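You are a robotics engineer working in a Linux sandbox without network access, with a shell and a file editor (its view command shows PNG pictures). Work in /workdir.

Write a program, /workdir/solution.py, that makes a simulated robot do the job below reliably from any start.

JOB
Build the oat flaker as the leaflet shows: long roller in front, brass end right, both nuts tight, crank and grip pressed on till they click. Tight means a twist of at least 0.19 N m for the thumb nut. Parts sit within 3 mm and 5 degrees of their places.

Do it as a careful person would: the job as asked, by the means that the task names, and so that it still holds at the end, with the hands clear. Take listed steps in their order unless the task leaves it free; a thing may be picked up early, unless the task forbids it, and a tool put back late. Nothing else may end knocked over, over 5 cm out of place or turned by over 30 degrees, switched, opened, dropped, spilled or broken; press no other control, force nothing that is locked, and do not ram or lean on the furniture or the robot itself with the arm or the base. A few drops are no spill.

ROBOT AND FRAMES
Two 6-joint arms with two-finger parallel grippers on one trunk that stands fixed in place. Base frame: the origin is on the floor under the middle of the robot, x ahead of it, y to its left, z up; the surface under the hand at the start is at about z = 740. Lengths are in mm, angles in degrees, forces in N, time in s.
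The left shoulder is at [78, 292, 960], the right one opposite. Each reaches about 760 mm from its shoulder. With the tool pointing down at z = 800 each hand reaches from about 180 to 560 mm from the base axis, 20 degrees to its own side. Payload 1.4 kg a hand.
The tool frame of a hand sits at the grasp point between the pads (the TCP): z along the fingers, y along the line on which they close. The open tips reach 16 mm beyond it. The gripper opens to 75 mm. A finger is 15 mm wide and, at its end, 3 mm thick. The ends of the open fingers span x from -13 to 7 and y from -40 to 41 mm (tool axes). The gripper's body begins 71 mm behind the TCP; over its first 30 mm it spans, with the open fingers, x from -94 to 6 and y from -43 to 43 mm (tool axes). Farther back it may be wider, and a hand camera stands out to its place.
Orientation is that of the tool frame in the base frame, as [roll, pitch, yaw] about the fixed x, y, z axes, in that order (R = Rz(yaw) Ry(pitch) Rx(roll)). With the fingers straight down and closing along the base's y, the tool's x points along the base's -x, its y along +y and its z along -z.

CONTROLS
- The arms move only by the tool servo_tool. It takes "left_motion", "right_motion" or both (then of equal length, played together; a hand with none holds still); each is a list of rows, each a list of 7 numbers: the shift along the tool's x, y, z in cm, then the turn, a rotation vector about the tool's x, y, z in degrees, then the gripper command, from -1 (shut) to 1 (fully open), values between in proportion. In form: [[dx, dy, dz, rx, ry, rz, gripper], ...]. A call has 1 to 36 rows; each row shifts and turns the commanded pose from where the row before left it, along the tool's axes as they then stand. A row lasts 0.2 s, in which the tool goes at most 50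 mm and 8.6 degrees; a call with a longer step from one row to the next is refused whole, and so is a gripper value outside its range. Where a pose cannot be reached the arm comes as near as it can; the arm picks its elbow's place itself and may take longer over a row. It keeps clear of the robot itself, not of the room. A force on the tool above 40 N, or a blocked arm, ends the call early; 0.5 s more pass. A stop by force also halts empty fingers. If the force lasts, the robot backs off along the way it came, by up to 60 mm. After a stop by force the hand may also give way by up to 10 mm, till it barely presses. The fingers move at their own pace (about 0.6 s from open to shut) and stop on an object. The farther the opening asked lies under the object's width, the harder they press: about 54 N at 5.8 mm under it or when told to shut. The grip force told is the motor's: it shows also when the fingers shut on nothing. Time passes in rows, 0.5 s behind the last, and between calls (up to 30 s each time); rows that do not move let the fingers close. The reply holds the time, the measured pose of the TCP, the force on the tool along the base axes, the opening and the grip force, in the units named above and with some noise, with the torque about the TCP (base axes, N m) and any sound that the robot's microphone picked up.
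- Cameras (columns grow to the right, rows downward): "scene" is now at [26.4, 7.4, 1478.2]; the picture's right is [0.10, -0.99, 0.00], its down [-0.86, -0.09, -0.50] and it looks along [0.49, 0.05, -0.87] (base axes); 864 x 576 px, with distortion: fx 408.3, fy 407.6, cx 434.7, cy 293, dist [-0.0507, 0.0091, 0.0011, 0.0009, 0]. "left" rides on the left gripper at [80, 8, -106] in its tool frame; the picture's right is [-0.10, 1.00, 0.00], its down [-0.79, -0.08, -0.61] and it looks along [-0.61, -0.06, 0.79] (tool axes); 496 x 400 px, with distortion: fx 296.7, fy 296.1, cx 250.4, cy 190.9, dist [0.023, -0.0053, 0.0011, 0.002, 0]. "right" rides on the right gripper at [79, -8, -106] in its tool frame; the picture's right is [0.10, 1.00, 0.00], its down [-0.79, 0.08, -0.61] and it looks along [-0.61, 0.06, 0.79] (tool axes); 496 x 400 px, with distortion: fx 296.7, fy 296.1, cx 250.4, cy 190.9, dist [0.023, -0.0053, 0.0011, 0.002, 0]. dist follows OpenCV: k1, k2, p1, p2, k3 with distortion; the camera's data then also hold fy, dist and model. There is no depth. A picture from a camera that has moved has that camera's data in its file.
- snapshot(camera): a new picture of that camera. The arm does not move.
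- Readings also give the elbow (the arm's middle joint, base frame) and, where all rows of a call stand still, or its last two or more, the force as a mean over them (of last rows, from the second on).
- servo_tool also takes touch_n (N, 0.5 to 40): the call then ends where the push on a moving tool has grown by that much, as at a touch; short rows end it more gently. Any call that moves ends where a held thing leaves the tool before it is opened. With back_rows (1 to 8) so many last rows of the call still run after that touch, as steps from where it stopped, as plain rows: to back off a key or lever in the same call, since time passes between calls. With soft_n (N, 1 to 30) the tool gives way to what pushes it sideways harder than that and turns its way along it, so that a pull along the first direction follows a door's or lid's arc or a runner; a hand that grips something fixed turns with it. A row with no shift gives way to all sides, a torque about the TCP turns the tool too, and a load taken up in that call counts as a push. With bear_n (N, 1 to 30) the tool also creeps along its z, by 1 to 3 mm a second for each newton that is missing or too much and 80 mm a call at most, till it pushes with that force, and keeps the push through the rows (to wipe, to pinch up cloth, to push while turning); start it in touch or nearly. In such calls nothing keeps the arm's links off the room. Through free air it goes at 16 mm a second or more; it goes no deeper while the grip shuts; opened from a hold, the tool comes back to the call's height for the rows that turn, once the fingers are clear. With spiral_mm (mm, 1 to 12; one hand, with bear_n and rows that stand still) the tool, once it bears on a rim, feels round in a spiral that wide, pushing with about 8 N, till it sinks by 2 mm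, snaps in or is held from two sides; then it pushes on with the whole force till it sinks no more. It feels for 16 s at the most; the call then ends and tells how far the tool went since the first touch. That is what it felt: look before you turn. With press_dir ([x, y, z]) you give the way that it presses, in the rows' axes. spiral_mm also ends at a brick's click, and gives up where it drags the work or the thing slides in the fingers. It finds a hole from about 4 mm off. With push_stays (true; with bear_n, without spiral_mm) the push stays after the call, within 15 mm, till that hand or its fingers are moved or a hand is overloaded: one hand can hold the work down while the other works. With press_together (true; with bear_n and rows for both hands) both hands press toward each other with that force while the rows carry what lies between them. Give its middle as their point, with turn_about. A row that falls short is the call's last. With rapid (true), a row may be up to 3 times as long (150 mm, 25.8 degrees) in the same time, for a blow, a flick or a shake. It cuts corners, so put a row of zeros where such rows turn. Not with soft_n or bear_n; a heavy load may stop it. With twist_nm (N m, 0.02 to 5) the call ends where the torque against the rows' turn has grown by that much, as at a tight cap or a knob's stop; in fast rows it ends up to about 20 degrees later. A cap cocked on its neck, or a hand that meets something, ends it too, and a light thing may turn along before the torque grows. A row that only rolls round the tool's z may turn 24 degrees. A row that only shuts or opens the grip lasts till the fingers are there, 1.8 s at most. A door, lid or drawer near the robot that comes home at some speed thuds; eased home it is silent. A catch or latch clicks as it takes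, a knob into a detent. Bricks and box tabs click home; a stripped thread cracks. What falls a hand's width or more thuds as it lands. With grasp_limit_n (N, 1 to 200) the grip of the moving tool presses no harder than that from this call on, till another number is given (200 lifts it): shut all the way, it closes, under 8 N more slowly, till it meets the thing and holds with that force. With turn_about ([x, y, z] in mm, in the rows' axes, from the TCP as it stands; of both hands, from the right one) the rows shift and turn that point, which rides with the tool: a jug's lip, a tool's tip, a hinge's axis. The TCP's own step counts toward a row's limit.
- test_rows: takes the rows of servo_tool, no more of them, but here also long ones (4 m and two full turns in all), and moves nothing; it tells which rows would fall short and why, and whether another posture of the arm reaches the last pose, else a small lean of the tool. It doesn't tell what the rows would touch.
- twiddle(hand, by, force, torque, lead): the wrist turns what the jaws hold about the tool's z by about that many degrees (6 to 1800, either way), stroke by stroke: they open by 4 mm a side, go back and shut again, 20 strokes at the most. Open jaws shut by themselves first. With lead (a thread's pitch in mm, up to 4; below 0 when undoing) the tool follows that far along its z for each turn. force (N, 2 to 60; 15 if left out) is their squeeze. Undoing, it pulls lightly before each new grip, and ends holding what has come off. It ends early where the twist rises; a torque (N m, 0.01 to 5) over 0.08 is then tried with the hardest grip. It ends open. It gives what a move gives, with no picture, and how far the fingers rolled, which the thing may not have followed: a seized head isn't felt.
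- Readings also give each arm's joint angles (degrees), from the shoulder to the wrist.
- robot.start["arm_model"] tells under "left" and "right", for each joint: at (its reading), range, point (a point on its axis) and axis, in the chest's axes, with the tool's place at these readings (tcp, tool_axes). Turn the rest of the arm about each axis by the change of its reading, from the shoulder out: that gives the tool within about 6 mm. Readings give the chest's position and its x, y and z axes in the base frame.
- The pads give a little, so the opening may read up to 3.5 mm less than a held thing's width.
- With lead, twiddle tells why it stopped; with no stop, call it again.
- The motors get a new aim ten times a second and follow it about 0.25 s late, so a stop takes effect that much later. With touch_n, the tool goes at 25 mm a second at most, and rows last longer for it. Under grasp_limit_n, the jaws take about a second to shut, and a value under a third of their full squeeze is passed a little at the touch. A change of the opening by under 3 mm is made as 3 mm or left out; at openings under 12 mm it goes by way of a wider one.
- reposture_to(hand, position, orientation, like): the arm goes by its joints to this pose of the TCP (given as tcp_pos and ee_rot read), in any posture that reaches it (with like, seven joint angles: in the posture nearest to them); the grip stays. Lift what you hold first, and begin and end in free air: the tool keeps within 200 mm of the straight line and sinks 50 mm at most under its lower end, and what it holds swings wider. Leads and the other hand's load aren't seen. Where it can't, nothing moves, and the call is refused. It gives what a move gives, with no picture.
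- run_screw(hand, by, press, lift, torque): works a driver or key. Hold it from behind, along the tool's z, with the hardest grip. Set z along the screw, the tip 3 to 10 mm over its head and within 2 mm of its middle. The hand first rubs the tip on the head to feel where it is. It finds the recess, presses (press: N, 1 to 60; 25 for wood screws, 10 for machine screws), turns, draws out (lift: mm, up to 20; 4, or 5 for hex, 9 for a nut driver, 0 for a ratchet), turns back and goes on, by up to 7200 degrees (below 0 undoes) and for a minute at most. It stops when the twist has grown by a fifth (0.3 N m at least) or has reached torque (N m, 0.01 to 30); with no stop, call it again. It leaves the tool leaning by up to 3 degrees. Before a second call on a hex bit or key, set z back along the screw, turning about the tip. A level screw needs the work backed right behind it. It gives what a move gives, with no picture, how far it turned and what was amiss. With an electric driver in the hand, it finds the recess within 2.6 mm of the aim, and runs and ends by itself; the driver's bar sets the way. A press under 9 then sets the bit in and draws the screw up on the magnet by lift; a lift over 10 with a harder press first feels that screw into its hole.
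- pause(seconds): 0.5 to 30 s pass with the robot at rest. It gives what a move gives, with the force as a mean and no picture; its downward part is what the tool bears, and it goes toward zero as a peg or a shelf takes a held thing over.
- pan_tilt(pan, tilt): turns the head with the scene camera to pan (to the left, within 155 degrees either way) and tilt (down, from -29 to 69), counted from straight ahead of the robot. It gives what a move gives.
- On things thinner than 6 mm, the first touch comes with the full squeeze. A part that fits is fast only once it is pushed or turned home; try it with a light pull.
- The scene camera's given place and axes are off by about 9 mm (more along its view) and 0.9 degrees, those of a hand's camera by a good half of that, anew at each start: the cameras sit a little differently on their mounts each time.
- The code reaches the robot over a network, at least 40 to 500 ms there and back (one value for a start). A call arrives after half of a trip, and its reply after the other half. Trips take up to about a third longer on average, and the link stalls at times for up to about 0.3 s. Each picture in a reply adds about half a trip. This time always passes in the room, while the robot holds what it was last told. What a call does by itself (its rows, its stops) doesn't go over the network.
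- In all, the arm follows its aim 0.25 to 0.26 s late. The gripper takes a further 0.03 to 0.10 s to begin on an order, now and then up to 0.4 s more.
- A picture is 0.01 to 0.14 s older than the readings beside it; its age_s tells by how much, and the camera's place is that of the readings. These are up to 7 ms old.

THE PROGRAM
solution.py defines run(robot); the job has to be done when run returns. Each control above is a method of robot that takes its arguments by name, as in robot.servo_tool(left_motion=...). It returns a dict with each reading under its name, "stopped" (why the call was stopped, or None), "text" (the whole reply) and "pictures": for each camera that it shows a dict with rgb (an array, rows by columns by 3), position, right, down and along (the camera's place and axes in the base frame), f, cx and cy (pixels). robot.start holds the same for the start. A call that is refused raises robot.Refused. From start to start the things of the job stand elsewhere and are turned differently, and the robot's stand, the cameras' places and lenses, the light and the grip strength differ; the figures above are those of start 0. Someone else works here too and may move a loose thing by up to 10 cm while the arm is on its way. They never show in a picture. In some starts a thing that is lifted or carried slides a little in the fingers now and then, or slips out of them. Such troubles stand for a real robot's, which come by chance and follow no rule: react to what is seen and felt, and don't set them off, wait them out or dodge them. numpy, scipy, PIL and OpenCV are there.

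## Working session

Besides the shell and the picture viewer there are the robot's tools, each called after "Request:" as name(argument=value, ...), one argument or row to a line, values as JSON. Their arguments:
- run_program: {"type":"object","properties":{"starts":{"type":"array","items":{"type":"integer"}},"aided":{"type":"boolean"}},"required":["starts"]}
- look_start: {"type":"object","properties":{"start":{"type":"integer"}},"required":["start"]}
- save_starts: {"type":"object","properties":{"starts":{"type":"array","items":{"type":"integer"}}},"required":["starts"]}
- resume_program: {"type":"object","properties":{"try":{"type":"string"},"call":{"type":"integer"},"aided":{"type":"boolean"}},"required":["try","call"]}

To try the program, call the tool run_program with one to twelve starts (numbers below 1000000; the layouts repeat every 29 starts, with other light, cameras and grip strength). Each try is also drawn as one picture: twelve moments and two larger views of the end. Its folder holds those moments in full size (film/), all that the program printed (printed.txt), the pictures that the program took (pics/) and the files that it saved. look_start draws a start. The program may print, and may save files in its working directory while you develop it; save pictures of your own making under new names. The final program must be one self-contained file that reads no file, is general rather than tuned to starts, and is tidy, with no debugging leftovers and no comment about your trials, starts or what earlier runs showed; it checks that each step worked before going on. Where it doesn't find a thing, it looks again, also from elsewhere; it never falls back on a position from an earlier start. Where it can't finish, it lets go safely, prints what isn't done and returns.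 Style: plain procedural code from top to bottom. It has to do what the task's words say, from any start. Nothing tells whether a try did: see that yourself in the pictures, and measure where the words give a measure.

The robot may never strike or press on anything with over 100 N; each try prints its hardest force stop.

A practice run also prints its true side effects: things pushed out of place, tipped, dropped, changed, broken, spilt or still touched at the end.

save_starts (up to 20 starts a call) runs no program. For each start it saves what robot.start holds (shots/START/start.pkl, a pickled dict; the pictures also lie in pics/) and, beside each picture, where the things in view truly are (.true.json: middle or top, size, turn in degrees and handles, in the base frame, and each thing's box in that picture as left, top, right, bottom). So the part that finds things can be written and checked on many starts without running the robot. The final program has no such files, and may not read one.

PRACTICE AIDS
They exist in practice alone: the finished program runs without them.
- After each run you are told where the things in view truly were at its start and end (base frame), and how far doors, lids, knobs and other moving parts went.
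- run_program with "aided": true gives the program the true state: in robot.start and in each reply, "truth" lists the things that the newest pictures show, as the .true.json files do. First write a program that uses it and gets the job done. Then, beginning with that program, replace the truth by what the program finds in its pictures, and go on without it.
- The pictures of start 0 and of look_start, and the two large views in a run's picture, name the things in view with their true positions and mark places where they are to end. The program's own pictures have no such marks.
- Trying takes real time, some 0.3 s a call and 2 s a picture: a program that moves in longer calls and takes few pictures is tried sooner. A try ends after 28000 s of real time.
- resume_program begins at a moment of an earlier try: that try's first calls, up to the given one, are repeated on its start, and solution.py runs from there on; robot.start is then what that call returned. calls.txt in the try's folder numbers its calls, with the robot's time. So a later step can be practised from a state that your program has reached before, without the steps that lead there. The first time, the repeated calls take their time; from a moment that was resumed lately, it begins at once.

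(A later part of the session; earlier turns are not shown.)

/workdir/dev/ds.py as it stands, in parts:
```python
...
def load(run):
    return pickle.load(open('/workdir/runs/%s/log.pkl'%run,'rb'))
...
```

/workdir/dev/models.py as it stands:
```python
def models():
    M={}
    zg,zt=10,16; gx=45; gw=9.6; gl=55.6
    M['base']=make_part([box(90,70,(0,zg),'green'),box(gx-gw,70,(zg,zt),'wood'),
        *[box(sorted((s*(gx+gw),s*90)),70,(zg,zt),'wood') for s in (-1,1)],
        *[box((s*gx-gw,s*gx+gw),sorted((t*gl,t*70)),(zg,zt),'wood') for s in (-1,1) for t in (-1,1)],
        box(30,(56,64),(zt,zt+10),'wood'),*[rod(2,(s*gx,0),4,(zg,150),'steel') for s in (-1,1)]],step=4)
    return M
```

```bash
cd /workdir && cat dev/geo.py && cat dev/ds.py dev/pm.py dev/ehead.py
```

```text
from scipy.spatial import ConvexHull
from scipy import ndimage

def solid(points, colour, smooth=False):
    points=np.array(points,float); hull=ConvexHull(points)
    planes,label=np.unique(np.round(hull.equations,4)+0.,axis=0,return_inverse=True)
    label=label.ravel(); edges=[]; ids=[]
    for i,tri in enumerate(hull.simplices):
        for k,j in enumerate(hull.neighbors[i]):
            n1,n2=planes[label[i],:3],planes[label[j],:3]
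            if i<j and n1@n2<.9999:
                a,b=points[np.delete(tri,k)]
                edges.append((a,b,n1,n2,smooth and n1@n2>.8)); ids.append(np.delete(tri,k))
    return dict(points=points[hull.vertices],planes=planes,edges=edges,colour=colour,raw=points,ids=ids)
def box(x,y,z,colour):
    x,y,z=[(-a,a) if np.isscalar(a) else a for a in (x,y,z)]
    return solid([[a,b,c] for a in x for b in y for c in z],colour)
def ring(axis,centre,r,at,n=20):
    a=np.arange(n)*2*np.pi/n
    return np.insert(np.c_[centre[0]+r*np.cos(a),centre[1]+r*np.sin(a)],axis,at,axis=1)
def rod(axis,centre,r,span,colour,r2=None):
    return solid(np.vstack([ring(axis,centre,r,span[0]),ring(axis,centre,r2 or r,span[1])]),colour,True)
def stack_planes(solids):
    out=np.zeros((len(solids),max(len(s['planes']) for s in solids),4)); out[:,:,3]=-1e6
    for i,s in enumerate(solids): out[i,:len(s['planes'])]=s['planes']
    return out
def depth_in(planes,P):
    "signed distance (lower bound outside) of points to each solid"
    return (P@planes[:,:,:3].transpose(0,2,1)+planes[:,None,:,3]).max(2)
def make_part(solids,holes=(),step=3.):
    planes=stack_planes(solids); rows=[]; eid=0; E=[]
    colours=np.array([s['colour'] for s in solids])
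    for s in solids:
        for a,b,n1,n2,smooth in s['edges']:
            L=np.linalg.norm(b-a); n=max(1,int(round(L/step)))
            for f in (np.arange(n)+.5)/n: rows.append(np.r_[a+(b-a)*f,(b-a)/L,n1,n2,smooth,eid,L/n])
            eid+=1; E.append((a,b))
    rows=np.array(rows)
    u=rows[:,6:9]; v=np.cross(rows[:,3:6],u); ang=(np.arange(12)+.5)*np.pi/6
    around=rows[:,None,:3]+.3*(np.cos(ang)[:,None]*u[:,None]+np.sin(ang)[:,None]*v[:,None])
    d=depth_in(planes,around.reshape(-1,3)); inside=(d.min(0)<0).reshape(-1,12)
    col=colours[d.argmin(0)].reshape(-1,12)
    mixed=np.array([len(set(c[i]))>1 for c,i in zip(col,inside)])
    count=inside.sum(1)
    rows=rows[(count<12)&((count!=6)|mixed|(rows[:,12]>0))]
    _,first=np.unique(np.round(rows[:,:3]/.5),axis=0,return_index=True); rows=rows[np.sort(first)]
    for axis,centre,r,at in holes:
        P=ring(axis,centre,r,at,12); t=np.roll(P,-1,0)-np.roll(P,1,0); t/=np.linalg.norm(t,axis=1)[:,None]
        rows=np.vstack([rows,np.c_[P,t,np.zeros((12,7)),np.full(12,eid),np.full(12,r/2)]]); eid+=1; E.append((P[0],P[6]))
    pts=np.vstack([s['points'] for s in solids]); mid=(pts.min(0)+pts.max(0))/2
    return dict(solids=solids,planes=planes,edge=rows,E=E,mid=mid,radius=np.linalg.norm(pts-mid,axis=1).max(),points=pts)
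def apply(T,P): return P@T[:3,:3].T+T[:3,3]
def inv(T): return T_(T[:3,:3].T,-T[:3,:3].T@T[:3,3])
def blocked(part,T,P,shrink=.2):
    "which of the points P (camera frame) the part at pose T hides from the camera"
    out=np.zeros(len(P),bool); c=apply(T,part['mid'])
    t=np.clip(P@c/(P*P).sum(1),0,1); near=np.linalg.norm(P*t[:,None]-c,axis=1)<part['radius']
    if not near.any(): return out
    o=-T[:3,:3].T@T[:3,3]; D=P[near]@T[:3,:3]; pl=part['planes']
    num=-(pl[:,:,:3]@o+pl[:,:,3]+shrink)[:,:,None]; den=pl[:,:,:3]@D.T
    t=num/np.where(np.abs(den)<1e-9,1e-9,den)
    lo=np.where(den<=-1e-9,t,0).max(1); hi=np.where(den>-1e-9,t,1).min(1)
    out[near]=(np.maximum(lo,0)<np.minimum(hi,1)).any(0)
    return out
def pixels(cam,Q):
    x=Q[...,0]/Q[...,2]; y=Q[...,1]/Q[...,2]; k1,k2,p1,p2,_=cam['dist']; r=np.minimum(x*x+y*y,2.5); g=1+k1*r+k2*r*r
    return np.stack([cam['f']*(x*g+2*p1*x*y+p2*(r+2*x*x))+cam['cx'],cam['fy']*(y*g+p1*(r+2*y*y)+2*p2*x*y)+cam['cy']],-1)
def seen_edges(cam,part,T,others=()):
    e=part['edge']; Q=apply(T,e[:,:3]); R=T[:3,:3]
    a=(e[:,6:9]@R.T*Q).sum(1); b=(e[:,9:12]@R.T*Q).sum(1)
    ok=(Q[:,2]>15)&((e[:,12]==0)|(a*b<0))
    Q[:,2]=np.maximum(Q[:,2],1); uv=pixels(cam,Q); H,W=cam['rgb'].shape[:2]
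    ok&=(uv[:,0]>2)&(uv[:,0]<W-3)&(uv[:,1]>2)&(uv[:,1]<H-3)
    idx=np.flatnonzero(ok)
    for p,U in [(part,T),*others]:
        if len(idx): idx=idx[~blocked(p,U,Q[idx])]
    t=pixels(cam,Q[idx]+.1*e[idx,3:6]@R.T)-uv[idx]; L=np.linalg.norm(t,axis=1)+1e-9
    return idx,uv[idx],np.c_[-t[:,1],t[:,0]]/L[:,None],L*10*e[idx,14]
def prep(cam):
    if 'tone' not in cam:
        cam['tone']=cv2.GaussianBlur(np.log(cam['rgb'].astype(np.float32)+30),(0,0),.6)
    return cam
def profile(cam,uv,nrm,R):
    s=np.arange(-R-1,R+1.01,.5); acc=0
    for k in (-1.2,0,1.2):
        g=(uv[:,None]+s[None,:,None]*nrm[:,None]+k*np.c_[nrm[:,1],-nrm[:,0]][:,None]).astype(np.float32)
        acc=acc+cv2.remap(cam['lin'] if 'lin' in cam else cam['tone'],g[...,0],g[...,1],cv2.INTER_LINEAR,borderMode=cv2.BORDER_REPLICATE)/3
    return s[1:-1],acc
def peaks(cam,uv,nrm,R):
    s,acc=profile(cam,uv,nrm,R)
    lin=np.exp(acc); d=(lin[:,2:]-lin[:,:-2]); G=np.linalg.norm(d,axis=2)
    a,b,c=G[:,:-2],G[:,1:-1],G[:,2:]
    pk=(b>a)&(b>=c); pos=s[1:-1]+.25*(a-c)/np.minimum(a-2*b+c,-1e-6)*pk
    rel=b/lin[:,2:-2].mean(2)
    return pos,np.where(pk,rel**2/(rel**2+.06**2),0)
def twist(d):
    return T_(cv2.Rodrigues(np.array(d[3:],float))[0],d[:3])
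def jac(cam,T,P,nrm):
    Q=apply(T,P); z=Q[:,2]
    g=np.c_[cam['f']*nrm[:,0]/z,cam['fy']*nrm[:,1]/z,-(cam['f']*nrm[:,0]*Q[:,0]+cam['fy']*nrm[:,1]*Q[:,1])/z**2]@T[:3,:3]
    return np.c_[g,np.cross(P,g)]
def untwist(T): return np.r_[T[:3,3],cv2.Rodrigues(T[:3,:3])[0].ravel()]
def fit(cam,part,T0,sig,others=(),start=None,widths=(4,2,1)):
    prep(cam); W=np.diag(1/np.r_[sig[:3],np.radians(sig[3:])]**2); T=T0.copy() if start is None else start.copy()
    for w0 in widths:
        idx,uv,nrm,L=seen_edges(cam,part,T,others)
        if len(idx)<6: return T,0,None
        pos,st=peaks(cam,uv,nrm,int(2.5*w0+1)); P=part['edge'][idx,:3]; base=np.minimum(L/6,1)
        for w in (w0,w0*.8,w0*.65):
            cur=((pixels(cam,apply(T,P))-uv)*nrm).sum(1); r=pos-cur[:,None]
            sc=st*np.exp(-.5*(r/w)**2); k=sc.argmax(1); i=np.arange(len(k)); r=r[i,k]; q=sc[i,k]
            J=jac(cam,T,P,nrm); wt=q*base/max(w,.7)**2; H=J.T@(J*wt[:,None])
            T=T@twist(np.linalg.solve(H+W,J.T@(wt*r)-W@untwist(inv(T0)@T)))
    return T,(q*base).sum()/base.sum(),dict(idx=idx,r=r,q=q,J=J,H=H,n=base.sum(),wt=q*base)
def draw(cam,items,scale=3,others=(),pad=25,roi=None):
    im=cv2.resize(np.clip(255*(cam['rgb'][:,:,::-1]/255.)**.75,0,255).astype(np.uint8),None,fx=scale,fy=scale,interpolation=cv2.INTER_CUBIC); al=[]
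    for k,(part,T) in enumerate(items):
        idx,uv,nrm,L=seen_edges(cam,part,T,[x for j,x in enumerate(items) if j!=k]+list(others)); al.append(uv)
        for p in uv: cv2.circle(im,tuple(np.round(((p+.5)*scale-.5)*8).astype(int)),8 if scale>1.5 else 5,(255,255,0),-1,cv2.LINE_AA,3)
    al=np.vstack(al)
    if pad is not None and len(al):
        c=(al.min(0)+al.max(0))/2; h=(al.max(0)-al.min(0)).max()/2+pad
        B=1000; im=cv2.copyMakeBorder(im,B,B,B,B,cv2.BORDER_CONSTANT)
        a=((c-h)*scale).astype(int)+B; b=((c+h)*scale).astype(int)+B; im=im[a[1]:b[1],a[0]:b[0]]
    return np.ascontiguousarray(im[::-1,::-1]) if cam['rgb'].shape[1]==496 else im
def sheet(ims,cols,size=380,f='/tmp/m.png'):
    ims=[cv2.resize(i,(size,size*i.shape[0]//i.shape[1]),interpolation=cv2.INTER_AREA) for i in ims]
    H=max(i.shape[0] for i in ims); M=np.zeros(((len(ims)+cols-1)//cols*H,cols*size,3),np.uint8)
    for k,i in enumerate(ims): M[k//cols*H:k//cols*H+i.shape[0],k%cols*size:(k%cols+1)*size]=i
    cv2.imwrite(f,M)
def response(cam):
    "edge strength for each of 12 directions of the normal"
    if 'resp' not in cam:
        t=prep(cam)['tone']; gx=cv2.Sobel(t,cv2.CV_32F,1,0,scale=1/8); gy=cv2.Sobel(t,cv2.CV_32F,0,1,scale=1/8)
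        xx,yy,xy=(gx*gx).sum(2),(gy*gy).sum(2),(gx*gy).sum(2); tot=xx+yy+1e-9; out=[]
        for a in np.arange(12)*np.pi/12:
            g=np.float32(np.cos(a)**2)*xx+np.float32(np.sin(a)**2)*yy+np.float32(np.sin(2*a))*xy
            g=np.sqrt(np.maximum(g,0)); s=(g*g/tot)**2
            out.append(cv2.GaussianBlur(g/(g+np.float32(.08))*s*s,(0,0),.8))
        cam['resp']=np.array(out)
    return cam['resp']
def score_poses(cam,part,T,Ts,others=(),most=160):
    idx,uv,nrm,L=seen_edges(cam,part,T,others)
    if len(idx)<6: return np.zeros(len(Ts))
    k=np.unique(np.searchsorted(np.cumsum(L),np.linspace(0,L.sum(),most,endpoint=False)))
    resp=response(cam); H,W=resp.shape[1:]
    b=np.round(np.arctan2(nrm[k,1],nrm[k,0])*12/np.pi).astype(int)%12
    Q=part['edge'][idx[k],:3]@Ts[:,:3,:3].transpose(0,2,1)+Ts[:,None,:3,3]
    p=np.round(pixels(cam,Q)).astype(int)
    return resp[b,np.clip(p[...,1],0,H-1),np.clip(p[...,0],0,W-1)].mean(1)
def shifts(T,lat,dep,step,dstep=None):
    "poses T moved across and along the line of sight"
    z=T[:3,3]/np.linalg.norm(T[:3,3]); x=np.cross([0,1,0],z); x/=np.linalg.norm(x); y=np.cross(z,x)
    a=np.arange(-lat,lat+1e-6,step); d=np.arange(-dep,dep+1e-6,dstep or 1)
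    g=np.array(np.meshgrid(a,a,d)).reshape(3,-1).T
    Ts=np.repeat(T[None],len(g),0); Ts[:,:3,3]+=g@np.array([x,y,z]); return Ts
MOUNT={'right':np.array([[0.0976,-0.7872,-0.6089,79.5],[0.9952,0.0772,0.0597,-7.8],[0,-0.6118,0.791,-105.8],[0,0,0,1]])}
MOUNT['left']=np.diag([1,-1,1,1.])@MOUNT['right']@np.diag([-1,1,1,1.])
FINGER=np.array([[6.55,2.5,15.94],[7.74,6.65,-12.86],[8.61,23.29,-55.11],[4.43,24.97,-60.0],[5.79,-0.03,15.97],[-4.84,-0.03,15.98],[-18.23,-0.11,0.09],[-36.24,1.11,-19.99],[-54.53,2.05,-41.99]])
FSEG=[(0,1,10),(1,2,14),(2,3,3),(0,4,2),(4,5,4),(5,6,5),(6,7,6),(7,8,6)]
def finger_outline(w):
    P=[];t=[]
    for s in (-1,1):
        U=FINGER*[1,s,1]+[0,s*w/2,0]
        for a,b,n in FSEG:
            f=(np.arange(n)+.5)[:,None]/n; P.append(U[a]+(U[b]-U[a])*f); t.append(np.tile((U[b]-U[a])/np.linalg.norm(U[b]-U[a]),(n,1)))
    P=np.vstack(P); t=np.vstack(t)
    return dict(edge=np.c_[P,t,np.zeros((len(P),7)),np.arange(len(P)),np.full(len(P),3.)],mid=np.zeros(3),radius=0)
_gc={}
def gripper_shade(w,h):
    k=(round(w),h)
    if k not in _gc:
        S=[]; m=1 if h=='left' else -1
        tip=np.array([[7,-.6,17],[7.5,3.5,17],[-5.5,-.6,17],[-5.5,3.5,17],[8.7,7.7,-13],[8.7,-.6,-13],[-31,-.6,-13],[-31,7,-13]])
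        root=np.vstack([tip[4:],[[9.5,24.5,-55],[9.5,0,-55],[-68,0,-55],[-68,20,-55],[9.5,26,-66],[9.5,0,-66],[-94,0,-66],[-94,22,-66]]])
        for s in (-1,1):
            for P in (tip,root): S.append(solid(P*[1,s,1]+[0,s*w/2,0],'dark'))
        S.append(box((-20,9.5),sorted((m*(w/2-38),m*(w/2+27))),(-80,-62),'dark'))
        S.append(box((-94,-2),48,(-110,-70),'dark'))
        _gc[k]=dict(planes=stack_planes(S),mid=np.array([-40,0,-45.]),radius=130,solids=S)
    return _gc[k]
def mount_from(c,h,w):
    p=finger_outline(w); T=inv(MOUNT[h])
    Ts=shifts(T,12,21,.75,3); S=Ts[score_poses(c,p,T,Ts).argmax()]
    return fit(c,p,T,np.array([6,6,6,.3,.3,.3]),start=S,widths=(3,2,1))[:2]
for f in ('lib0.py','geo.py','models.py'): exec(open('/workdir/dev/'+f).read())
np.set_printoptions(precision=2,suppress=True,linewidth=160)
M=models()
def load(run):
    return pickle.load(open('/workdir/runs/%s/log.pkl'%run,'rb'))
def truthT(x):
    return T_(Rz(x['yaw']),[x['centre'][0],x['centre'][1],740])
def tri_edges(part,views,minw=1.5):
    "views: (cam,T,others); prints measured offsets of each model edge"
    acc={}
    for c,T,oth in views:
        idx,uv,nrm,L=seen_edges(c,part,T,oth)
        if len(idx)<3: continue
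        pos,st=peaks(c,uv,nrm,5); sc=st*np.exp(-.5*(pos/2.5)**2); j=sc.argmax(1); i=np.arange(len(j)); r=pos[i,j]; q=sc[i,j]
        J=jac(c,T,part['edge'][idx,:3],nrm)[:,:3]
        for e,Ji,ri,qi,Li in zip(part['edge'][idx,13].astype(int),J,r,q,L): acc.setdefault(e,[]).append((*Ji,ri,qi*min(Li/6,1)))
    for e in sorted(acc):
        A=np.array(acc[e]); a,b=part['E'][e]
        if np.linalg.norm(a-b)<minw: continue
        d=np.zeros(3); w=A[:,4]
        for it in range(8):
            H=A[:,:3].T@(A[:,:3]*w[:,None])+.5*np.eye(3); d=np.linalg.solve(H,A[:,:3].T@(w*A[:,3])); w=A[:,4]/(1+((A[:,3]-A[:,:3]@d)/.6)**2)
        if w.sum()>8: print(a.round(1),b.round(1),'off',d.round(2),'sd',(2*np.sqrt(np.diag(np.linalg.inv(H))))[np.abs(a-b)<1e-3].round(1),'n %.0f/%.0f'%(w.sum(),len(w)))
def sample_moves(fn,p,free,part):
    "d(sample position)/d(param)"
    S0,H0=fn(p); e=part['edge']; eid=e[:,13].astype(int); out=[]
    for k in free:
        S1,H1=fn({**p,k:p[k]+.05}); da=[];db=[]
        for s0,s1 in zip(S0,S1):
            d=(s1['raw']-s0['raw'])/.05
            for a,b in s0['ids']: da.append(d[a]); db.append(d[b])
        n=len(da); D=np.zeros((len(e),3)); m=eid<n
        A=np.array([x[0] for x in part['E']])[eid[m]]; B=np.array([x[1] for x in part['E']])[eid[m]]
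        f=(np.linalg.norm(e[m,:3]-A,axis=1)/np.linalg.norm(B-A,axis=1))[:,None]
        D[m]=np.array(da)[eid[m]]*(1-f)+np.array(db)[eid[m]]*f
        for j,(h0,h1) in enumerate(zip(H0,H1)): D[eid==n+j]=(ring(*h1,12)-ring(*h0,12))/.05
        out.append(D)
    return np.stack(out,-1)
def fit_dims(fn,p,free,views,step=3,widths=(3,2.5,2,1.5,1.2,1,.8,.8),sig=(15,15,15,3,3,3)):
    "views: dicts c,T,oth,(T0,sig)"
    p=dict(p); p0=dict(p)
    for v in views: v.setdefault('T0',v['T'].copy()); prep(v['c'])
    for w in widths:
        part=make_part(*fn(p),step=step); D=sample_moves(fn,p,free,part); ms=[]
        for v in views:
            idx,uv,nrm,L=seen_edges(v['c'],part,v['T'],v['oth'])
            if len(idx)<8: v['q']=0; continue
            pos,st=peaks(v['c'],uv,nrm,int(2.5*w+1)); J=jac(v['c'],v['T'],part['edge'][idx,:3],nrm)
            ms.append([v,pos,st,J,np.einsum('ni,nik->nk',J[:,:3],D[idx]),np.minimum(L/6,1),np.zeros(6)])
        dp=np.zeros(len(free))
        for it in range(3):
            Hs=np.eye(len(free))/9; gs=-(np.array([p[k]-p0[k] for k in free])+dp)/9; back=[]
            for v,pos,st,J,K,b,x in ms:
                r=pos-(J@x+K@dp)[:,None]; sc=st*np.exp(-.5*(r/w)**2); k=sc.argmax(1); i=np.arange(len(k)); r=r[i,k]; wt=sc[i,k]*b/max(w,.7)**2
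                v['q']=(sc[i,k]*b).sum()/b.sum(); sg=v.get('sig',sig); W=np.diag(1/np.r_[sg[:3],np.radians(sg[3:])]**2)
                A=np.linalg.inv(J.T@(J*wt[:,None])+W); B=J.T@(K*wt[:,None]); g=J.T@(wt*r)-W@(untwist(inv(v['T0'])@v['T'])+x)
                Hs+=K.T@(K*wt[:,None])-B.T@A@B; gs+=K.T@(wt*r)-B.T@A@g; back.append((A,B,g))
            d=np.linalg.solve(Hs,gs); dp+=d
            for m,(A,B,g) in zip(ms,back): m[6]+=A@(g-B@d)
        for m in ms: m[0]['T']=m[0]['T']@twist(m[6])
        for k,d in zip(free,dp): p[k]+=d
    sd=np.sqrt(np.diag(np.linalg.inv(Hs)))
    print(' '.join('%s=%.2f(%.2f)'%(k,p[k],s) for k,s in zip(free,sd)),'| q %.2f n %d'%(np.median([v['q'] for v in views]),len(views)))
    return p,make_part(*fn(p),step=step)
def both(f): return [f(s) for s in (-1,1)]
def span(s,a,b): return sorted((s*a,s*b))
def base_fn(p):
    zg,zt,gx,gw,gl=p['zg'],p['zt'],p['gx'],p['gw'],p['gl']; X,Y=p['X'],p['Y']
    return [box(X,Y,(0,zg),'green'),box(gx-gw,Y,(zg,zt),'wood'),
        *[box(span(s,gx+gw,X),Y,(zg,zt),'wood') for s in (-1,1)],
        *[box((s*gx-gw,s*gx+gw),span(t,gl,Y),(zg,zt),'wood') for s in (-1,1) for t in (-1,1)],
        box(p['bx'],(p['b0'],p['b1']),(zt,p['bz']),'wood'),*[rod(2,(s*p['rx'],0),p['rr'],(zg,p['rz']),'steel') for s in (-1,1)]],[]
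PB=dict(zg=12,zt=20,gx=45,gw=9.6,gl=55.6,X=90,Y=70,bx=30,b0=54,b1=62,bz=30,rx=45,rr=3,rz=149)
PB.update(zg=13.3,zt=20.2,gx=46.05,gw=9.6,gl=56.5,b0=52.3,b1=62,bz=31.7,rx=46.05,rr=2.9,rz=151.5)
CAM={'left':np.array([80,8,-106.]),'right':np.array([79,-8,-106.])}
def run(robot):
    r=robot.start
    log=[];mv=[]
    arms={h:Arm(r['arm_model'][h],np.array([0,0,960.])) for h in ('left','right')}
    cmd={h:pose(r,h) for h in arms}; G={h:1 for h in arms}
    def go(h,B,g=None):
        nonlocal r
        if g is not None: G[h]=g
        q0=arms[h].ik(cmd[h],joints(r,h),0)[0]; q1=arms[h].ik(B)[0]
        n=int(max(np.abs(q1-q0).max()/5,np.linalg.norm(B[:3,3]-cmd[h][:3,3])/35,1))+1
        rows=[];A=cmd[h]
        for k in range(1,n+1):
            C=arms[h].fk(q0+(q1-q0)*k/n) if k<n else B
            rows+=rows_to(A,C,G[h]);A=C
        for k in range(0,len(rows),36):
            r=robot.servo_tool(**{h+'_motion':rows[k:k+36]})
        cmd[h]=B
        e=err(pose(r,h),B)
        mv.append(dict(h=h,cmd=B,r={k:v for k,v in r.items() if k not in('pictures','truth')}))
        if np.linalg.norm(e[0])>15 or r['stopped']: mv[-1]['short']=1; cmd[h]=pose(r,h)
    def snap(h,tag):
        s=robot.snapshot(camera=h); log.append(dict(tag=tag,h=h,pic=s['pictures'][h],truth=s['truth'],r={k:v for k,v in r.items() if k not in('pictures','text')}))
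```

View /workdir/start0/pics/000_scene.png

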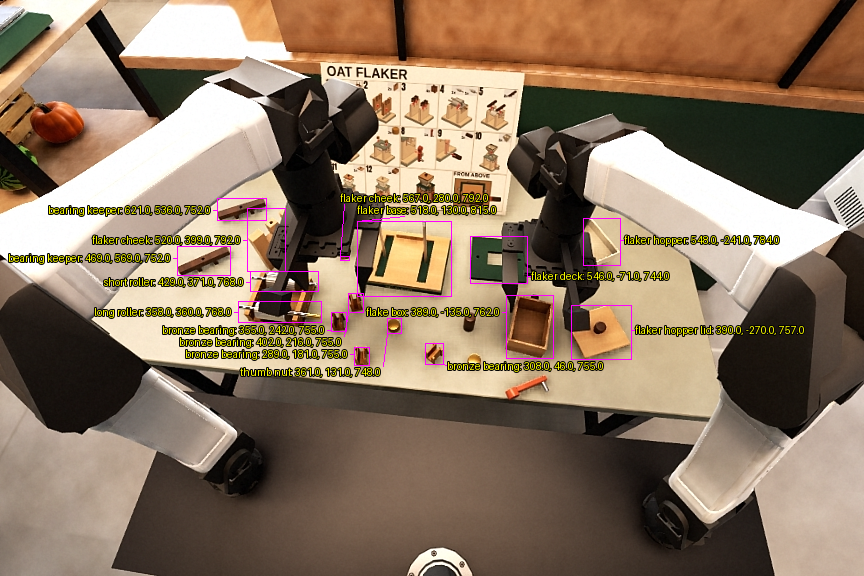

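```bash
cd /workdir && ls runs/004_start10/pics runs/005_start10/ /tmp/a | head -100; cat dev/mont.py dev/crop.py dev/e1.py; cat shots/0/pics/*scene*.true.json | head -c 5000
```

```text
/tmp/a:
00.png
01.png
02.png
03.png
04.png
05.png
06.png
07.png
08.png
09.png
10.png
11.png
12.png
13.png
14.png
15.png
16.png
17.png
18.png
19.png
20.png
21.png
22.png
23.png
24.png
25.png
26.png
27.png
28.png
29.png
30.png
31.png
32.png
33.png
34.png
35.png
36.png
37.png
38.png
39.png
40.png
41.png
42.png
43.png
44.png
45.png
46.png
47.png
48.png
49.png
50.png
51.png
52.png
53.png
54.png
55.png
56.png

runs/004_start10/pics:
000_left.json
000_left.png
000_right.json
000_right.png
000_scene.json
000_scene.png
003_left.json
003_left.png
006_left.json
006_left.png
008_left.json
008_left.png
010_left.json
010_left.png
013_left.json
013_left.png
015_left.json
015_left.png
021_right.json
021_right.png
024_right.json
024_right.png
026_right.json
026_right.png
028_right.json
028_right.png

runs/005_start10/:
calls.txt
film
film.png
log.pkl
pics
printed.txt
solution.py
import sys,cv2,numpy as np
# usage: mont.py cols scale rot files...
cols=int(sys.argv[1]); sc=float(sys.argv[2]); rot=int(sys.argv[3]); ims=[]
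for f in sys.argv[4:]:
    im=cv2.imread(f)
    if rot and im.shape[1]==496: im=im[::-1,::-1].copy()
    im=cv2.resize(im,None,fx=sc,fy=sc,interpolation=cv2.INTER_CUBIC if sc>1 else cv2.INTER_AREA)
    cv2.putText(im,f.split('/')[-1][:-4],(3,14),0,.45,(255,0,255),1); ims.append(im)
H=max(i.shape[0] for i in ims); W=max(i.shape[1] for i in ims)
rows=(len(ims)+cols-1)//cols; M=np.zeros((rows*H,cols*W,3),np.uint8)
for k,i in enumerate(ims): M[k//cols*H:k//cols*H+i.shape[0],k%cols*W:k%cols*W+i.shape[1]]=i
cv2.imwrite('/tmp/m.png',M)
import sys,cv2,numpy as np
# crop.py cols out file:cx:cy:half ... (coords in 180-rotated picture for hand cams)
cols=int(sys.argv[1]); out=int(sys.argv[2]); ims=[]
for a in sys.argv[3:]:
    f,cx,cy,h=a.split(':'); cx,cy,h=int(cx),int(cy),int(h)
    im=cv2.imread(f)
    if im.shape[1]==496: im=im[::-1,::-1]
    im=cv2.copyMakeBorder(np.ascontiguousarray(im),200,200,200,200,cv2.BORDER_CONSTANT)[cy-h+200:cy+h+200,cx-h+200:cx+h+200]
    im=np.clip(255*(im/255.)**.7,0,255).astype(np.uint8)
    ims.append(cv2.resize(im,(out,out),interpolation=cv2.INTER_CUBIC))
while len(ims)%cols: ims.append(ims[0]*0)
cv2.imwrite('/tmp/m.png',np.vstack([np.hstack(ims[i:i+cols]) for i in range(0,len(ims),cols)]))
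CAM={'left':np.array([80,8,-106.]),'right':np.array([79,-8,-106.])}
def run(robot):
    r=robot.start
    log=[]
    arms={h:Arm(r['arm_model'][h],np.array([0,0,960.])) for h in ('left','right')}
    cmd={h:pose(r,h) for h in arms}
    def go(h,B,g=1):
        nonlocal r
        q0=joints(r,h); q1=arms[h].ik(B)[0]
        n=int(max(np.abs(q1-q0).max()/5,np.linalg.norm(B[:3,3]-cmd[h][:3,3])/35,1))+1
        rows=[];A=cmd[h]
        for k in range(1,n+1):
            C=arms[h].fk(q0+(q1-q0)*k/n) if k<n else B
            rows+=rows_to(A,C,g);A=C
        for k in range(0,len(rows),36):
            r=robot.servo_tool(**{h+'_motion':rows[k:k+36]})
        cmd[h]=B
        e=err(pose(r,h),B)
        if np.linalg.norm(e[0])>15 or r['stopped']: print('short',e,r['stopped']); cmd[h]=pose(r,h)
    def snap(h,tag):
        s=robot.snapshot(camera=h); log.append(dict(tag=tag,h=h,pic=s['pictures'][h],truth=s['truth'],r={k:v for k,v in r.items() if k not in('pictures','text')}))
    def view(h,P,tag,zmin,opts):
        az=np.degrees(np.arctan2(P[1]-(300 if h=='left' else -300),P[0]-60))
        first=True
        for tilt,yaw in opts:
            best=None
            for D in range(140,330,10):
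                R=Rz(az+yaw)@Ry(-tilt)@DOWN
                d=R@Ry(-27)@np.array([0,0,1.])
                p=P-d*D-R@CAM[h]
                if p[2]<zmin or (p+R@CAM[h])[2]<zmin+40: continue
                if arms[h].ik(T_(R,p),margin=5)[1]<.5: best=T_(R,p);break
            if best is None: continue
            if first:
                C=cmd[h].copy(); C[2,3]=max(C[2,3],915); go(h,C)
                C=best.copy(); C[2,3]=max(C[2,3],915); go(h,C)
            first=False
            go(h,best); snap(h,tag)
    O=[(-25,0),(0,0),(30,0),(0,70),(0,-70),(-20,90),(-20,-90)]
    view('left',np.array([344,308,755.]),'bearing',795,O)
    view('left',np.array([397,257,748.]),'nut',790,O[:3])
    view('left',np.array([370,185,750.]),'grip',790,O)
    view('left',np.array([430,520,768.]),'roller',825,O)
    view('left',np.array([615,588,752.]),'keeper',800,[(10,0),(30,0),(50,0),(30,30),(30,-30)])
    view('left',np.array([556,370,825.]),'cheek',880,O+[(10,0),(20,30),(20,-30)])
    view('left',np.array([525,200,765.]),'base',915,O)
    view('left',np.array([525,240,885.]),'rod',915,O+[(20,0),(45,0)])
    C=cmd['left'].copy(); C[2,3]=950; go('left',C); go('left',T_(DOWN,[300,450,950]))
    view('right',np.array([404,-20,762.]),'box',820,O)
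    view('right',np.array([425,-129,757.]),'lid',805,O[:3])
    view('right',np.array([344,64,755.]),'bearing',795,O)
    view('right',np.array([594,-12,744.]),'deck',800,O+[(15,0)])
    view('right',np.array([590,-130,750.]),'crank',795,O+[(15,0),(45,0),(20,30),(20,-30)])
    view('right',np.array([628,-242,790.]),'hopper',860,O+[(15,0),(45,0)])
    pickle.dump((log,robot.start['arm_model']),open('log.pkl','wb'))
{"time_s": 0.0, "things": [{"name": "flaker base", "centre": [518.0, 130.0, 815.0], "size": [180.0, 140.0, 150.0], "yaw": -93.0, "tilt": 0, "foot_top_z": [740.0, 890.0], "box": [357, 221, 451, 296]}, {"name": "flaker cheek", "centre": [567.0, 280.0, 792.0], "size": [18.0, 110.0, 105.0], "yaw": -74.0, "tilt": 0, "foot_top_z": [740.0, 845.0], "box": [340, 256, 349, 260]}, {"name": "bearing keeper", "centre": [621.0, 536.0, 752.0], "size": [18.0, 110.0, 25.0], "yaw": 29.0, "tilt": 0, "foot_top_z": [740.0, 765.0], "box": [217, 198, 266, 220]}, {"name": "bronze bearing", "centre": [355.0, 242.0, 755.0], "size": [25.0, 22.0, 30.0], "yaw": 10.0, "tilt": 0, "foot_top_z": [740.0, 770.0], "box": [331, 312, 346, 331]}, {"name": "bronze bearing", "centre": [289.0, 181.0, 755.0], "size": [25.0, 22.0, 30.0], "yaw": 7.0, "tilt": 0, "foot_top_z": [740.0, 770.0], "box": [354, 347, 369, 365]}, {"name": "flaker cheek", "centre": [520.0, 399.0, 792.0], "size": [18.0, 110.0, 105.0], "yaw": -123.0, "tilt": 0, "foot_top_z": [740.0, 845.0], "box": [247, 208, 285, 271]}, {"name": "bearing keeper", "centre": [469.0, 569.0, 752.0], "size": [18.0, 110.0, 25.0], "yaw": 37.0, "tilt": 0, "foot_top_z": [740.0, 765.0], "box": [177, 246, 230, 275]}, {"name": "bronze bearing", "centre": [308.0, 46.0, 755.0], "size": [25.0, 22.0, 30.0], "yaw": 145.0, "tilt": 0, "foot_top_z": [740.0, 770.0], "box":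 [425, 343, 443, 364]}, {"name": "bronze bearing", "centre": [402.0, 216.0, 755.0], "size": [25.0, 22.0, 30.0], "yaw": 19.0, "tilt": 0, "foot_top_z": [740.0, 770.0], "box": [348, 293, 363, 312]}, {"name": "long roller", "centre": [358.0, 360.0, 768.0], "size": [36.0, 36.0, 170.0], "yaw": 179.0, "tilt": 90, "foot_top_z": [747.0, 789.0], "box": [238, 301, 321, 322]}, {"name": "short roller", "centre": [429.0, 371.0, 768.0], "size": [36.0, 36.0, 144.0], "yaw": 179.0, "tilt": 90, "foot_top_z": [747.0, 789.0], "box": [250, 271, 318, 291]}, {"name": "flaker deck", "centre": [546.0, -71.0, 744.0], "size": [120.0, 110.0, 8.0], "yaw": -90.0, "tilt": 0, "foot_top_z": [740.0, 748.0], "box": [470, 236, 527, 283]}, {"name": "flaker hopper", "centre": [548.0, -241.0, 784.0], "size": [96.0, 86.0, 88.0], "yaw": -149.0, "tilt": 0, "foot_top_z": [740.0, 828.0], "box": [583, 218, 620, 265]}, {"name": "flaker hopper lid", "centre": [390.0, -270.0, 757.0], "size": [100.0, 90.0, 34.0], "yaw": 113.0, "tilt": 0, "foot_top_z": [740.0, 774.0], "box": [571, 305, 631, 359]}, {"name": "flake box", "centre": [389.0, -135.0, 762.0], "size": [70.0, 118.0, 45.0], "yaw": 80.0, "tilt": 0, "foot_top_z": [740.0, 785.0], "box": [506, 295, 553, 358]}, {"name": "thumb nut", "centre": [361.0, 131.0, 748.0], "size": [25.0, 25.0, 16.0], "yaw": -62.0, "tilt": 0, "foot_top_z": [740.0, 756.0], "box": [387, 318, 401, 333]}]}
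```

```bash
cd /workdir && python dev/mont.py 3 1.2 1 runs/004_start10/pics/{008_left,010_left,013_left,015_left,024_right,026_right}.png
```

```text
(no output)
```

View /tmp/m.png

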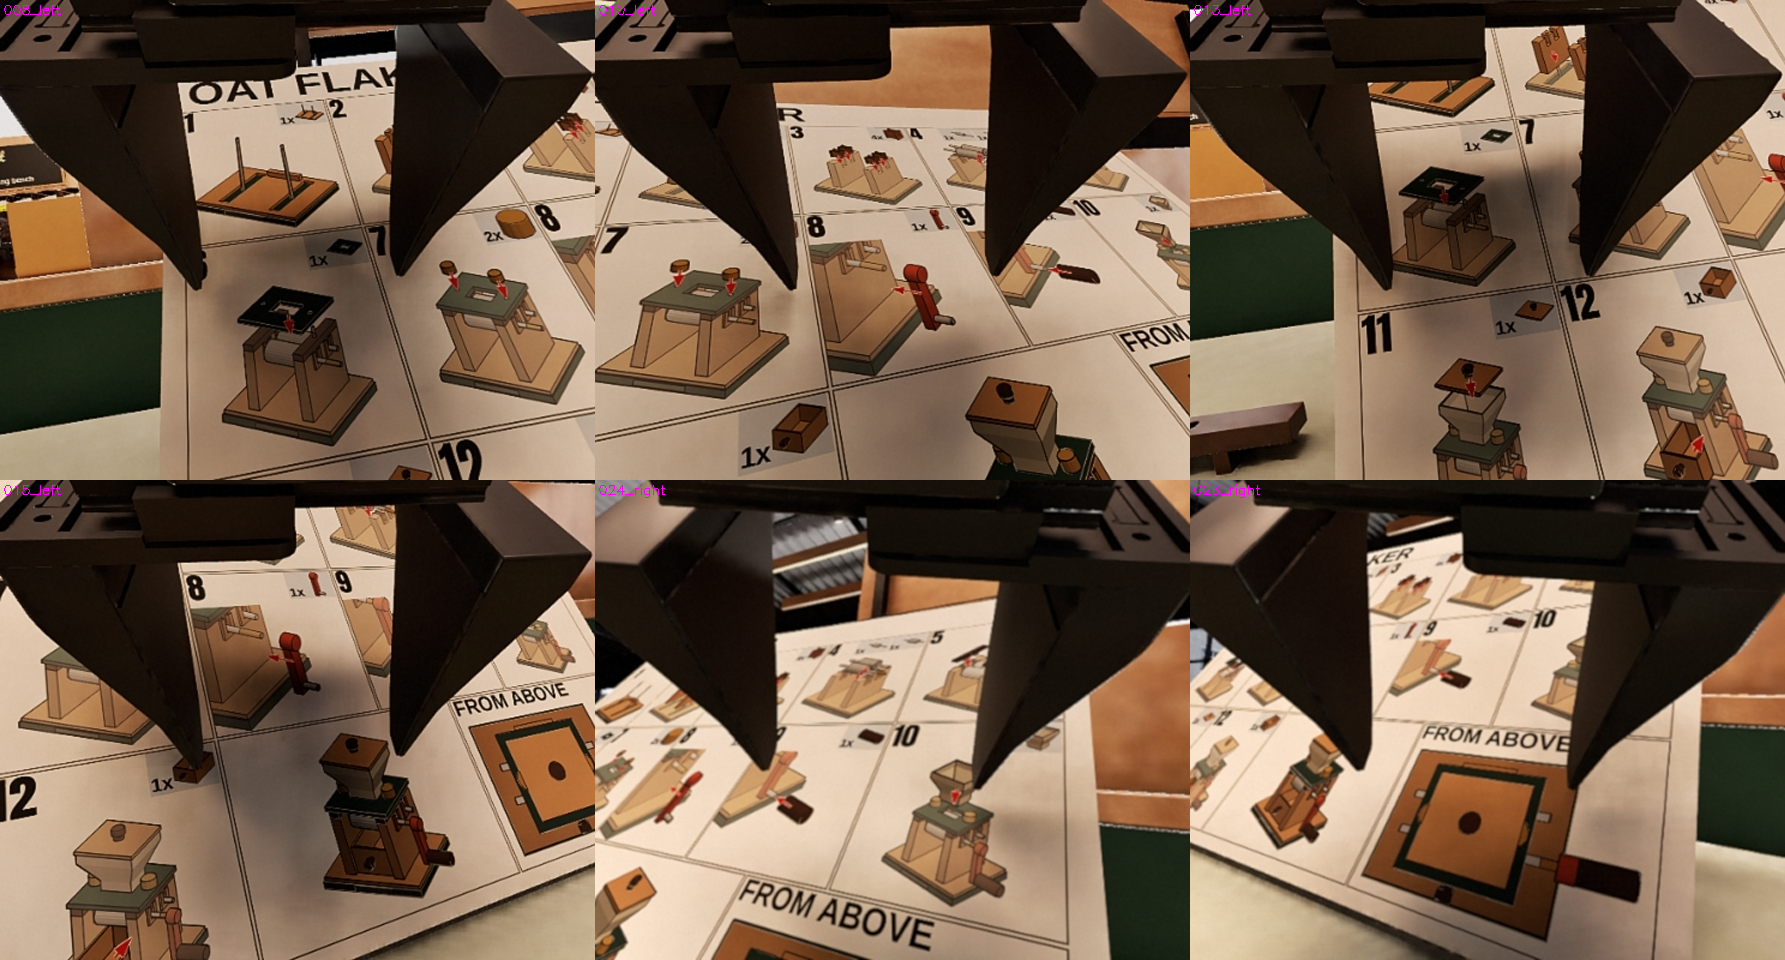

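```bash
cd /workdir && python dev/mont.py 4 0.95 0 /tmp/a/{00,01,03,05,16,17,19,21,22,24,25,27}.png
```

```text
(no output)
```

View /tmp/m.png

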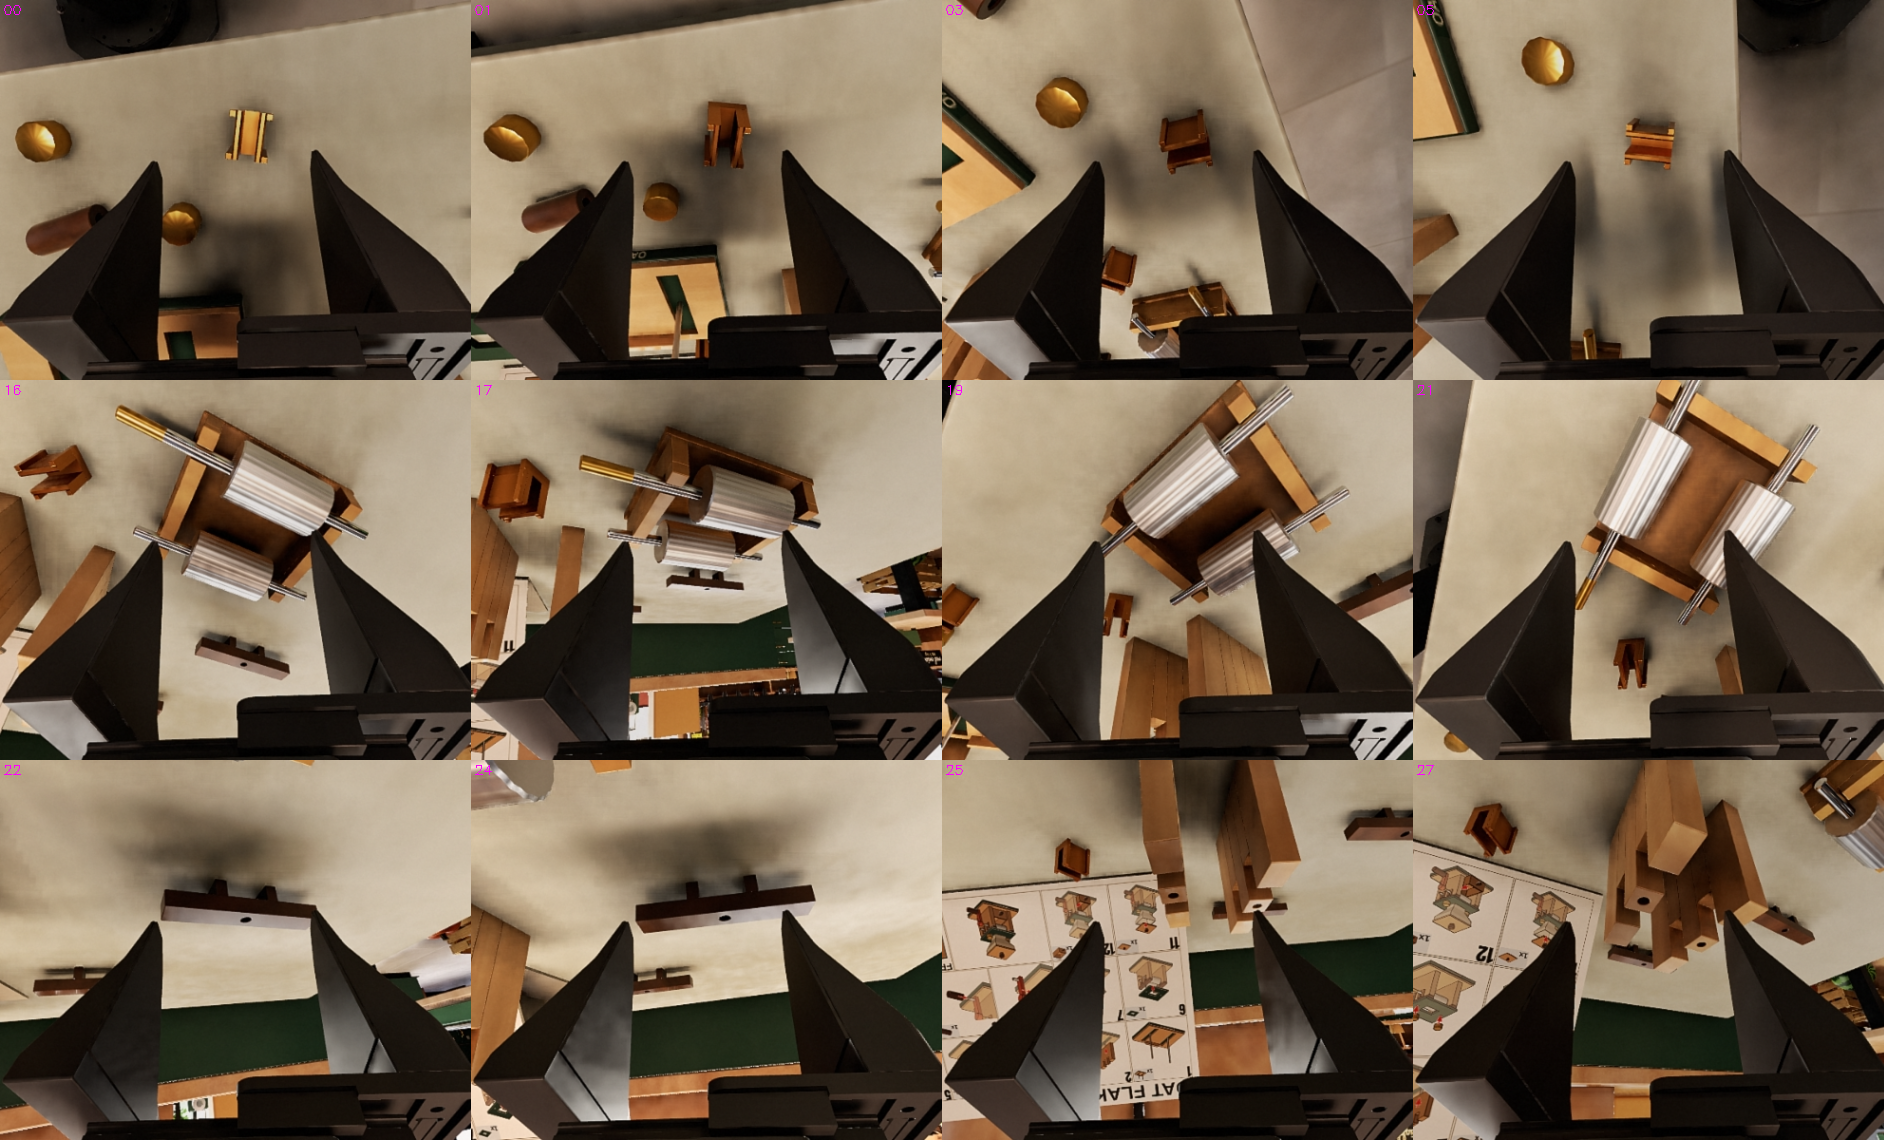

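```bash
cd /workdir && python - <<'E'
import pickle,numpy as np
np.set_printoptions(precision=3,suppress=True,linewidth=160)
s=pickle.load(open('shots/0/start.pkl','rb'))
print(s.keys())
for h in ('left','right'):
    m=s['arm_model'][h]
    for k in m: print(h,k,np.array(m[k]).tolist())
for n in (0,5,9,17):
    s=pickle.load(open('shots/%d/start.pkl'%n,'rb')); print(s['chest position'],s['head pan, tilt'],s['left_tcp_pos'],s['right_tcp_pos'],s['pictures']['scene']['f'])
E
cat dev/kin.py; python dev/mont.py 4 0.95 0 /tmp/a/{09,11,34,36,40,41,48,49,51,53,55,56}.png
```

```text
dict_keys(['stopped', 'text', 'time_s', 'left_tcp_pos', 'left_ee_rot', 'left_ft_force', 'left_torque', 'left_grip_width', 'left_gripper_force', 'left_joint angles', 'left_elbow', 'right_tcp_pos', 'right_ee_rot', 'right_ft_force', 'right_torque', 'right_grip_width', 'right_gripper_force', 'right_joint angles', 'right_elbow', 'chest position', 'chest axes', 'head pan, tilt', 'pictures', 'arm_model'])
left at [24.66, 5.67, 0.0, 87.58, 86.67, 89.78, 24.65]
left range [[-148.0, 173.0], [-88.0, 118.0], [0.0, 0.0], [2.0, 175.0], [-88.0, 88.0], [2.0, 178.0], [-118.0, 118.0]]
left point [[60.0, 300.0, -40.9], [78.2, 291.6, 0.0], [78.2, 291.6, 0.0], [101.9, 280.8, 262.7], [327.2, 177.3, 308.7], [363.2, 160.8, 234.8], [327.3, 177.1, 199.4]]
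left axis [[0.0, 0.0, -1.0], [0.4173, 0.9088, 0.0], [0.0, 0.0, 0.0], [0.4173, 0.9088, 0.0], [0.4173, 0.9088, 0.0], [0.9088, -0.4173, 0.0014], [0.0003, 0.004, 1.0]]
left slides [False, False, False, False, False, False, False]
left tcp [283.3, 176.6, 68.4]
left tool_axes [[-1.0, 0.0002, 0.0003], [0.0002, 1.0, -0.004], [-0.0003, -0.004, -1.0]]
right at [32.83, 18.78, 0.0, 86.76, 74.31, 89.7, 32.69]
right range [[-148.0, 173.0], [-88.0, 118.0], [0.0, 0.0], [2.0, 175.0], [-88.0, 88.0], [2.0, 178.0], [-118.0, 118.0]]
right point [[60.0, -300.0, -40.9], [76.8, -289.1, 0.0], [76.8, -289.1, 0.0], [148.2, -243.0, 249.9], [360.1, -106.4, 242.1], [393.4, -84.9, 168.2], [360.2, -106.1, 132.8]]
right axis [[0.0, 0.0, 1.0], [-0.5422, 0.8403, 0.0], [0.0, 0.0, 0.0], [-0.5422, 0.8403, 0.0], [-0.5422, 0.8403, 0.0], [-0.8403, -0.5421, -0.0026], [-0.0007, 0.0058, -1.0]]
right slides [False, False, False, False, False, False, False]
right tcp [316.1, -105.4, 1.8]
right tool_axes [[-1.0, -0.0025, 0.0007], [-0.0025, 1.0, 0.0058], [-0.0007, 0.0058, -1.0]]
[-0.0, 0.1, 959.9] [5.8, 60.3] [283.4, 176.7, 1028.3] [316.0, -105.4, 961.8] 408.3
[-0.0, 0.1, 960.1] [1.1, 60.1] [257.4, 470.7, 962.1] [299.5, -147.5, 962.9] 366.9
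[0.1, 0.1, 959.9] [-1.6, 57.7] [310.1, 120.6, 962.0] [300.9, -137.6, 961.6] 438.6
[0.2, -0.0, 960.0] [2.4, 55.6] [245.5, 477.1, 1022.8] [310.8, -122.2, 963.0] 403.1
exec(open('ds.py').read())
from scipy.optimize import least_squares
out=pickle.load(open('/tmp/bfit2.pkl','rb'))
def torque(a,q):
    T,P,A=a.fk(q,True)
    cm=[(1,(P[1]+P[2])/2,1.2),(2,(P[2]+P[3])/2,.9),(3,(P[3]+P[4])/2,.4),(4,P[5],.4),(5,apply(T,np.array([-35,0,-85.])),.7)]
    return np.array([sum(np.cross(c-P[j],[0,0,-9.81*m/1000])@A[j] for k,c,m in cm if k>=j) for j in range(6)])
for name,sg in dict(joint=[1,0,0,0],tool=[0,1,0,0],jt=[1,1,0,0],jsag=[1,0,0,1],jtb=[1,1,1,0],all=[1,1,1,1]).items():
  print(name); tot=[]
  for k in range(0,84,28):
    O=[o for o in out[k:k+28] if o['q']>.66]
    for o in O:
        o['a']=Arm(o['am'],np.array([0,0,960.])); o['qq']=o['a'].ik(o['read'],joints(o['r'],o['h']),0)[0]; o['tau']=torque(o['a'],o['qq'])
        o['C']=np.linalg.cholesky(np.linalg.inv(np.linalg.inv(o['H'])*4+np.diag(np.r_[[.3]*3,[.001]*3]**2))).T; o['f0']=inv(o['a'].fk(o['qq']))@o['read']
    S=np.r_[[3*sg[0]]*6,np.r_[[5]*3,[.05]*3]*sg[1],np.r_[[3]*3,[.02]*3]*sg[2],[.5*sg[3]]*6]
    def res(x,raw=False):
        R=[]
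        for o in O:
            y=x[6:].reshape(2,-1)[int(o['h']=='right')]*S; sh=T_(p=o['a'].pt[0])
            Tt=sh@twist(y[12:18])@inv(sh)@o['a'].fk(o['qq']+y[:6]+y[18:]*o['tau'])@o['f0']@twist(y[6:12])
            e=untwist(inv(o['T'])@o['mt']@inv(Tt)@o['B']@T_(p=[0,0,-1.3])@twist(x[:6]*[.3,.3,.3,.001,.001,.005]))
            R.append(e if raw else o['C']@e)
        return np.array(R) if raw else np.r_[np.concatenate(R),x]
    x=least_squares(res,np.zeros(54),loss='soft_l1',max_nfev=15).x
    r=res(x,True)*np.r_[1,1,1,[57.3]*3]; print('  med abs',np.median(np.abs(r),0),'chi',np.median(np.abs(res(x)[:-54])).round(2))
    if name in('jsag','all','jt'):
        for y in x[6:].reshape(2,-1)*S: print('     q',y[:6],'tool',y[6:12]*np.r_[1,1,1,[57.3]*3],'base',y[12:18]*np.r_[1,1,1,[57.3]*3] if sg[2] else '','sag',y[18:] if sg[3] else '')
print(O[0]['tau'],O[3]['tau'])
```

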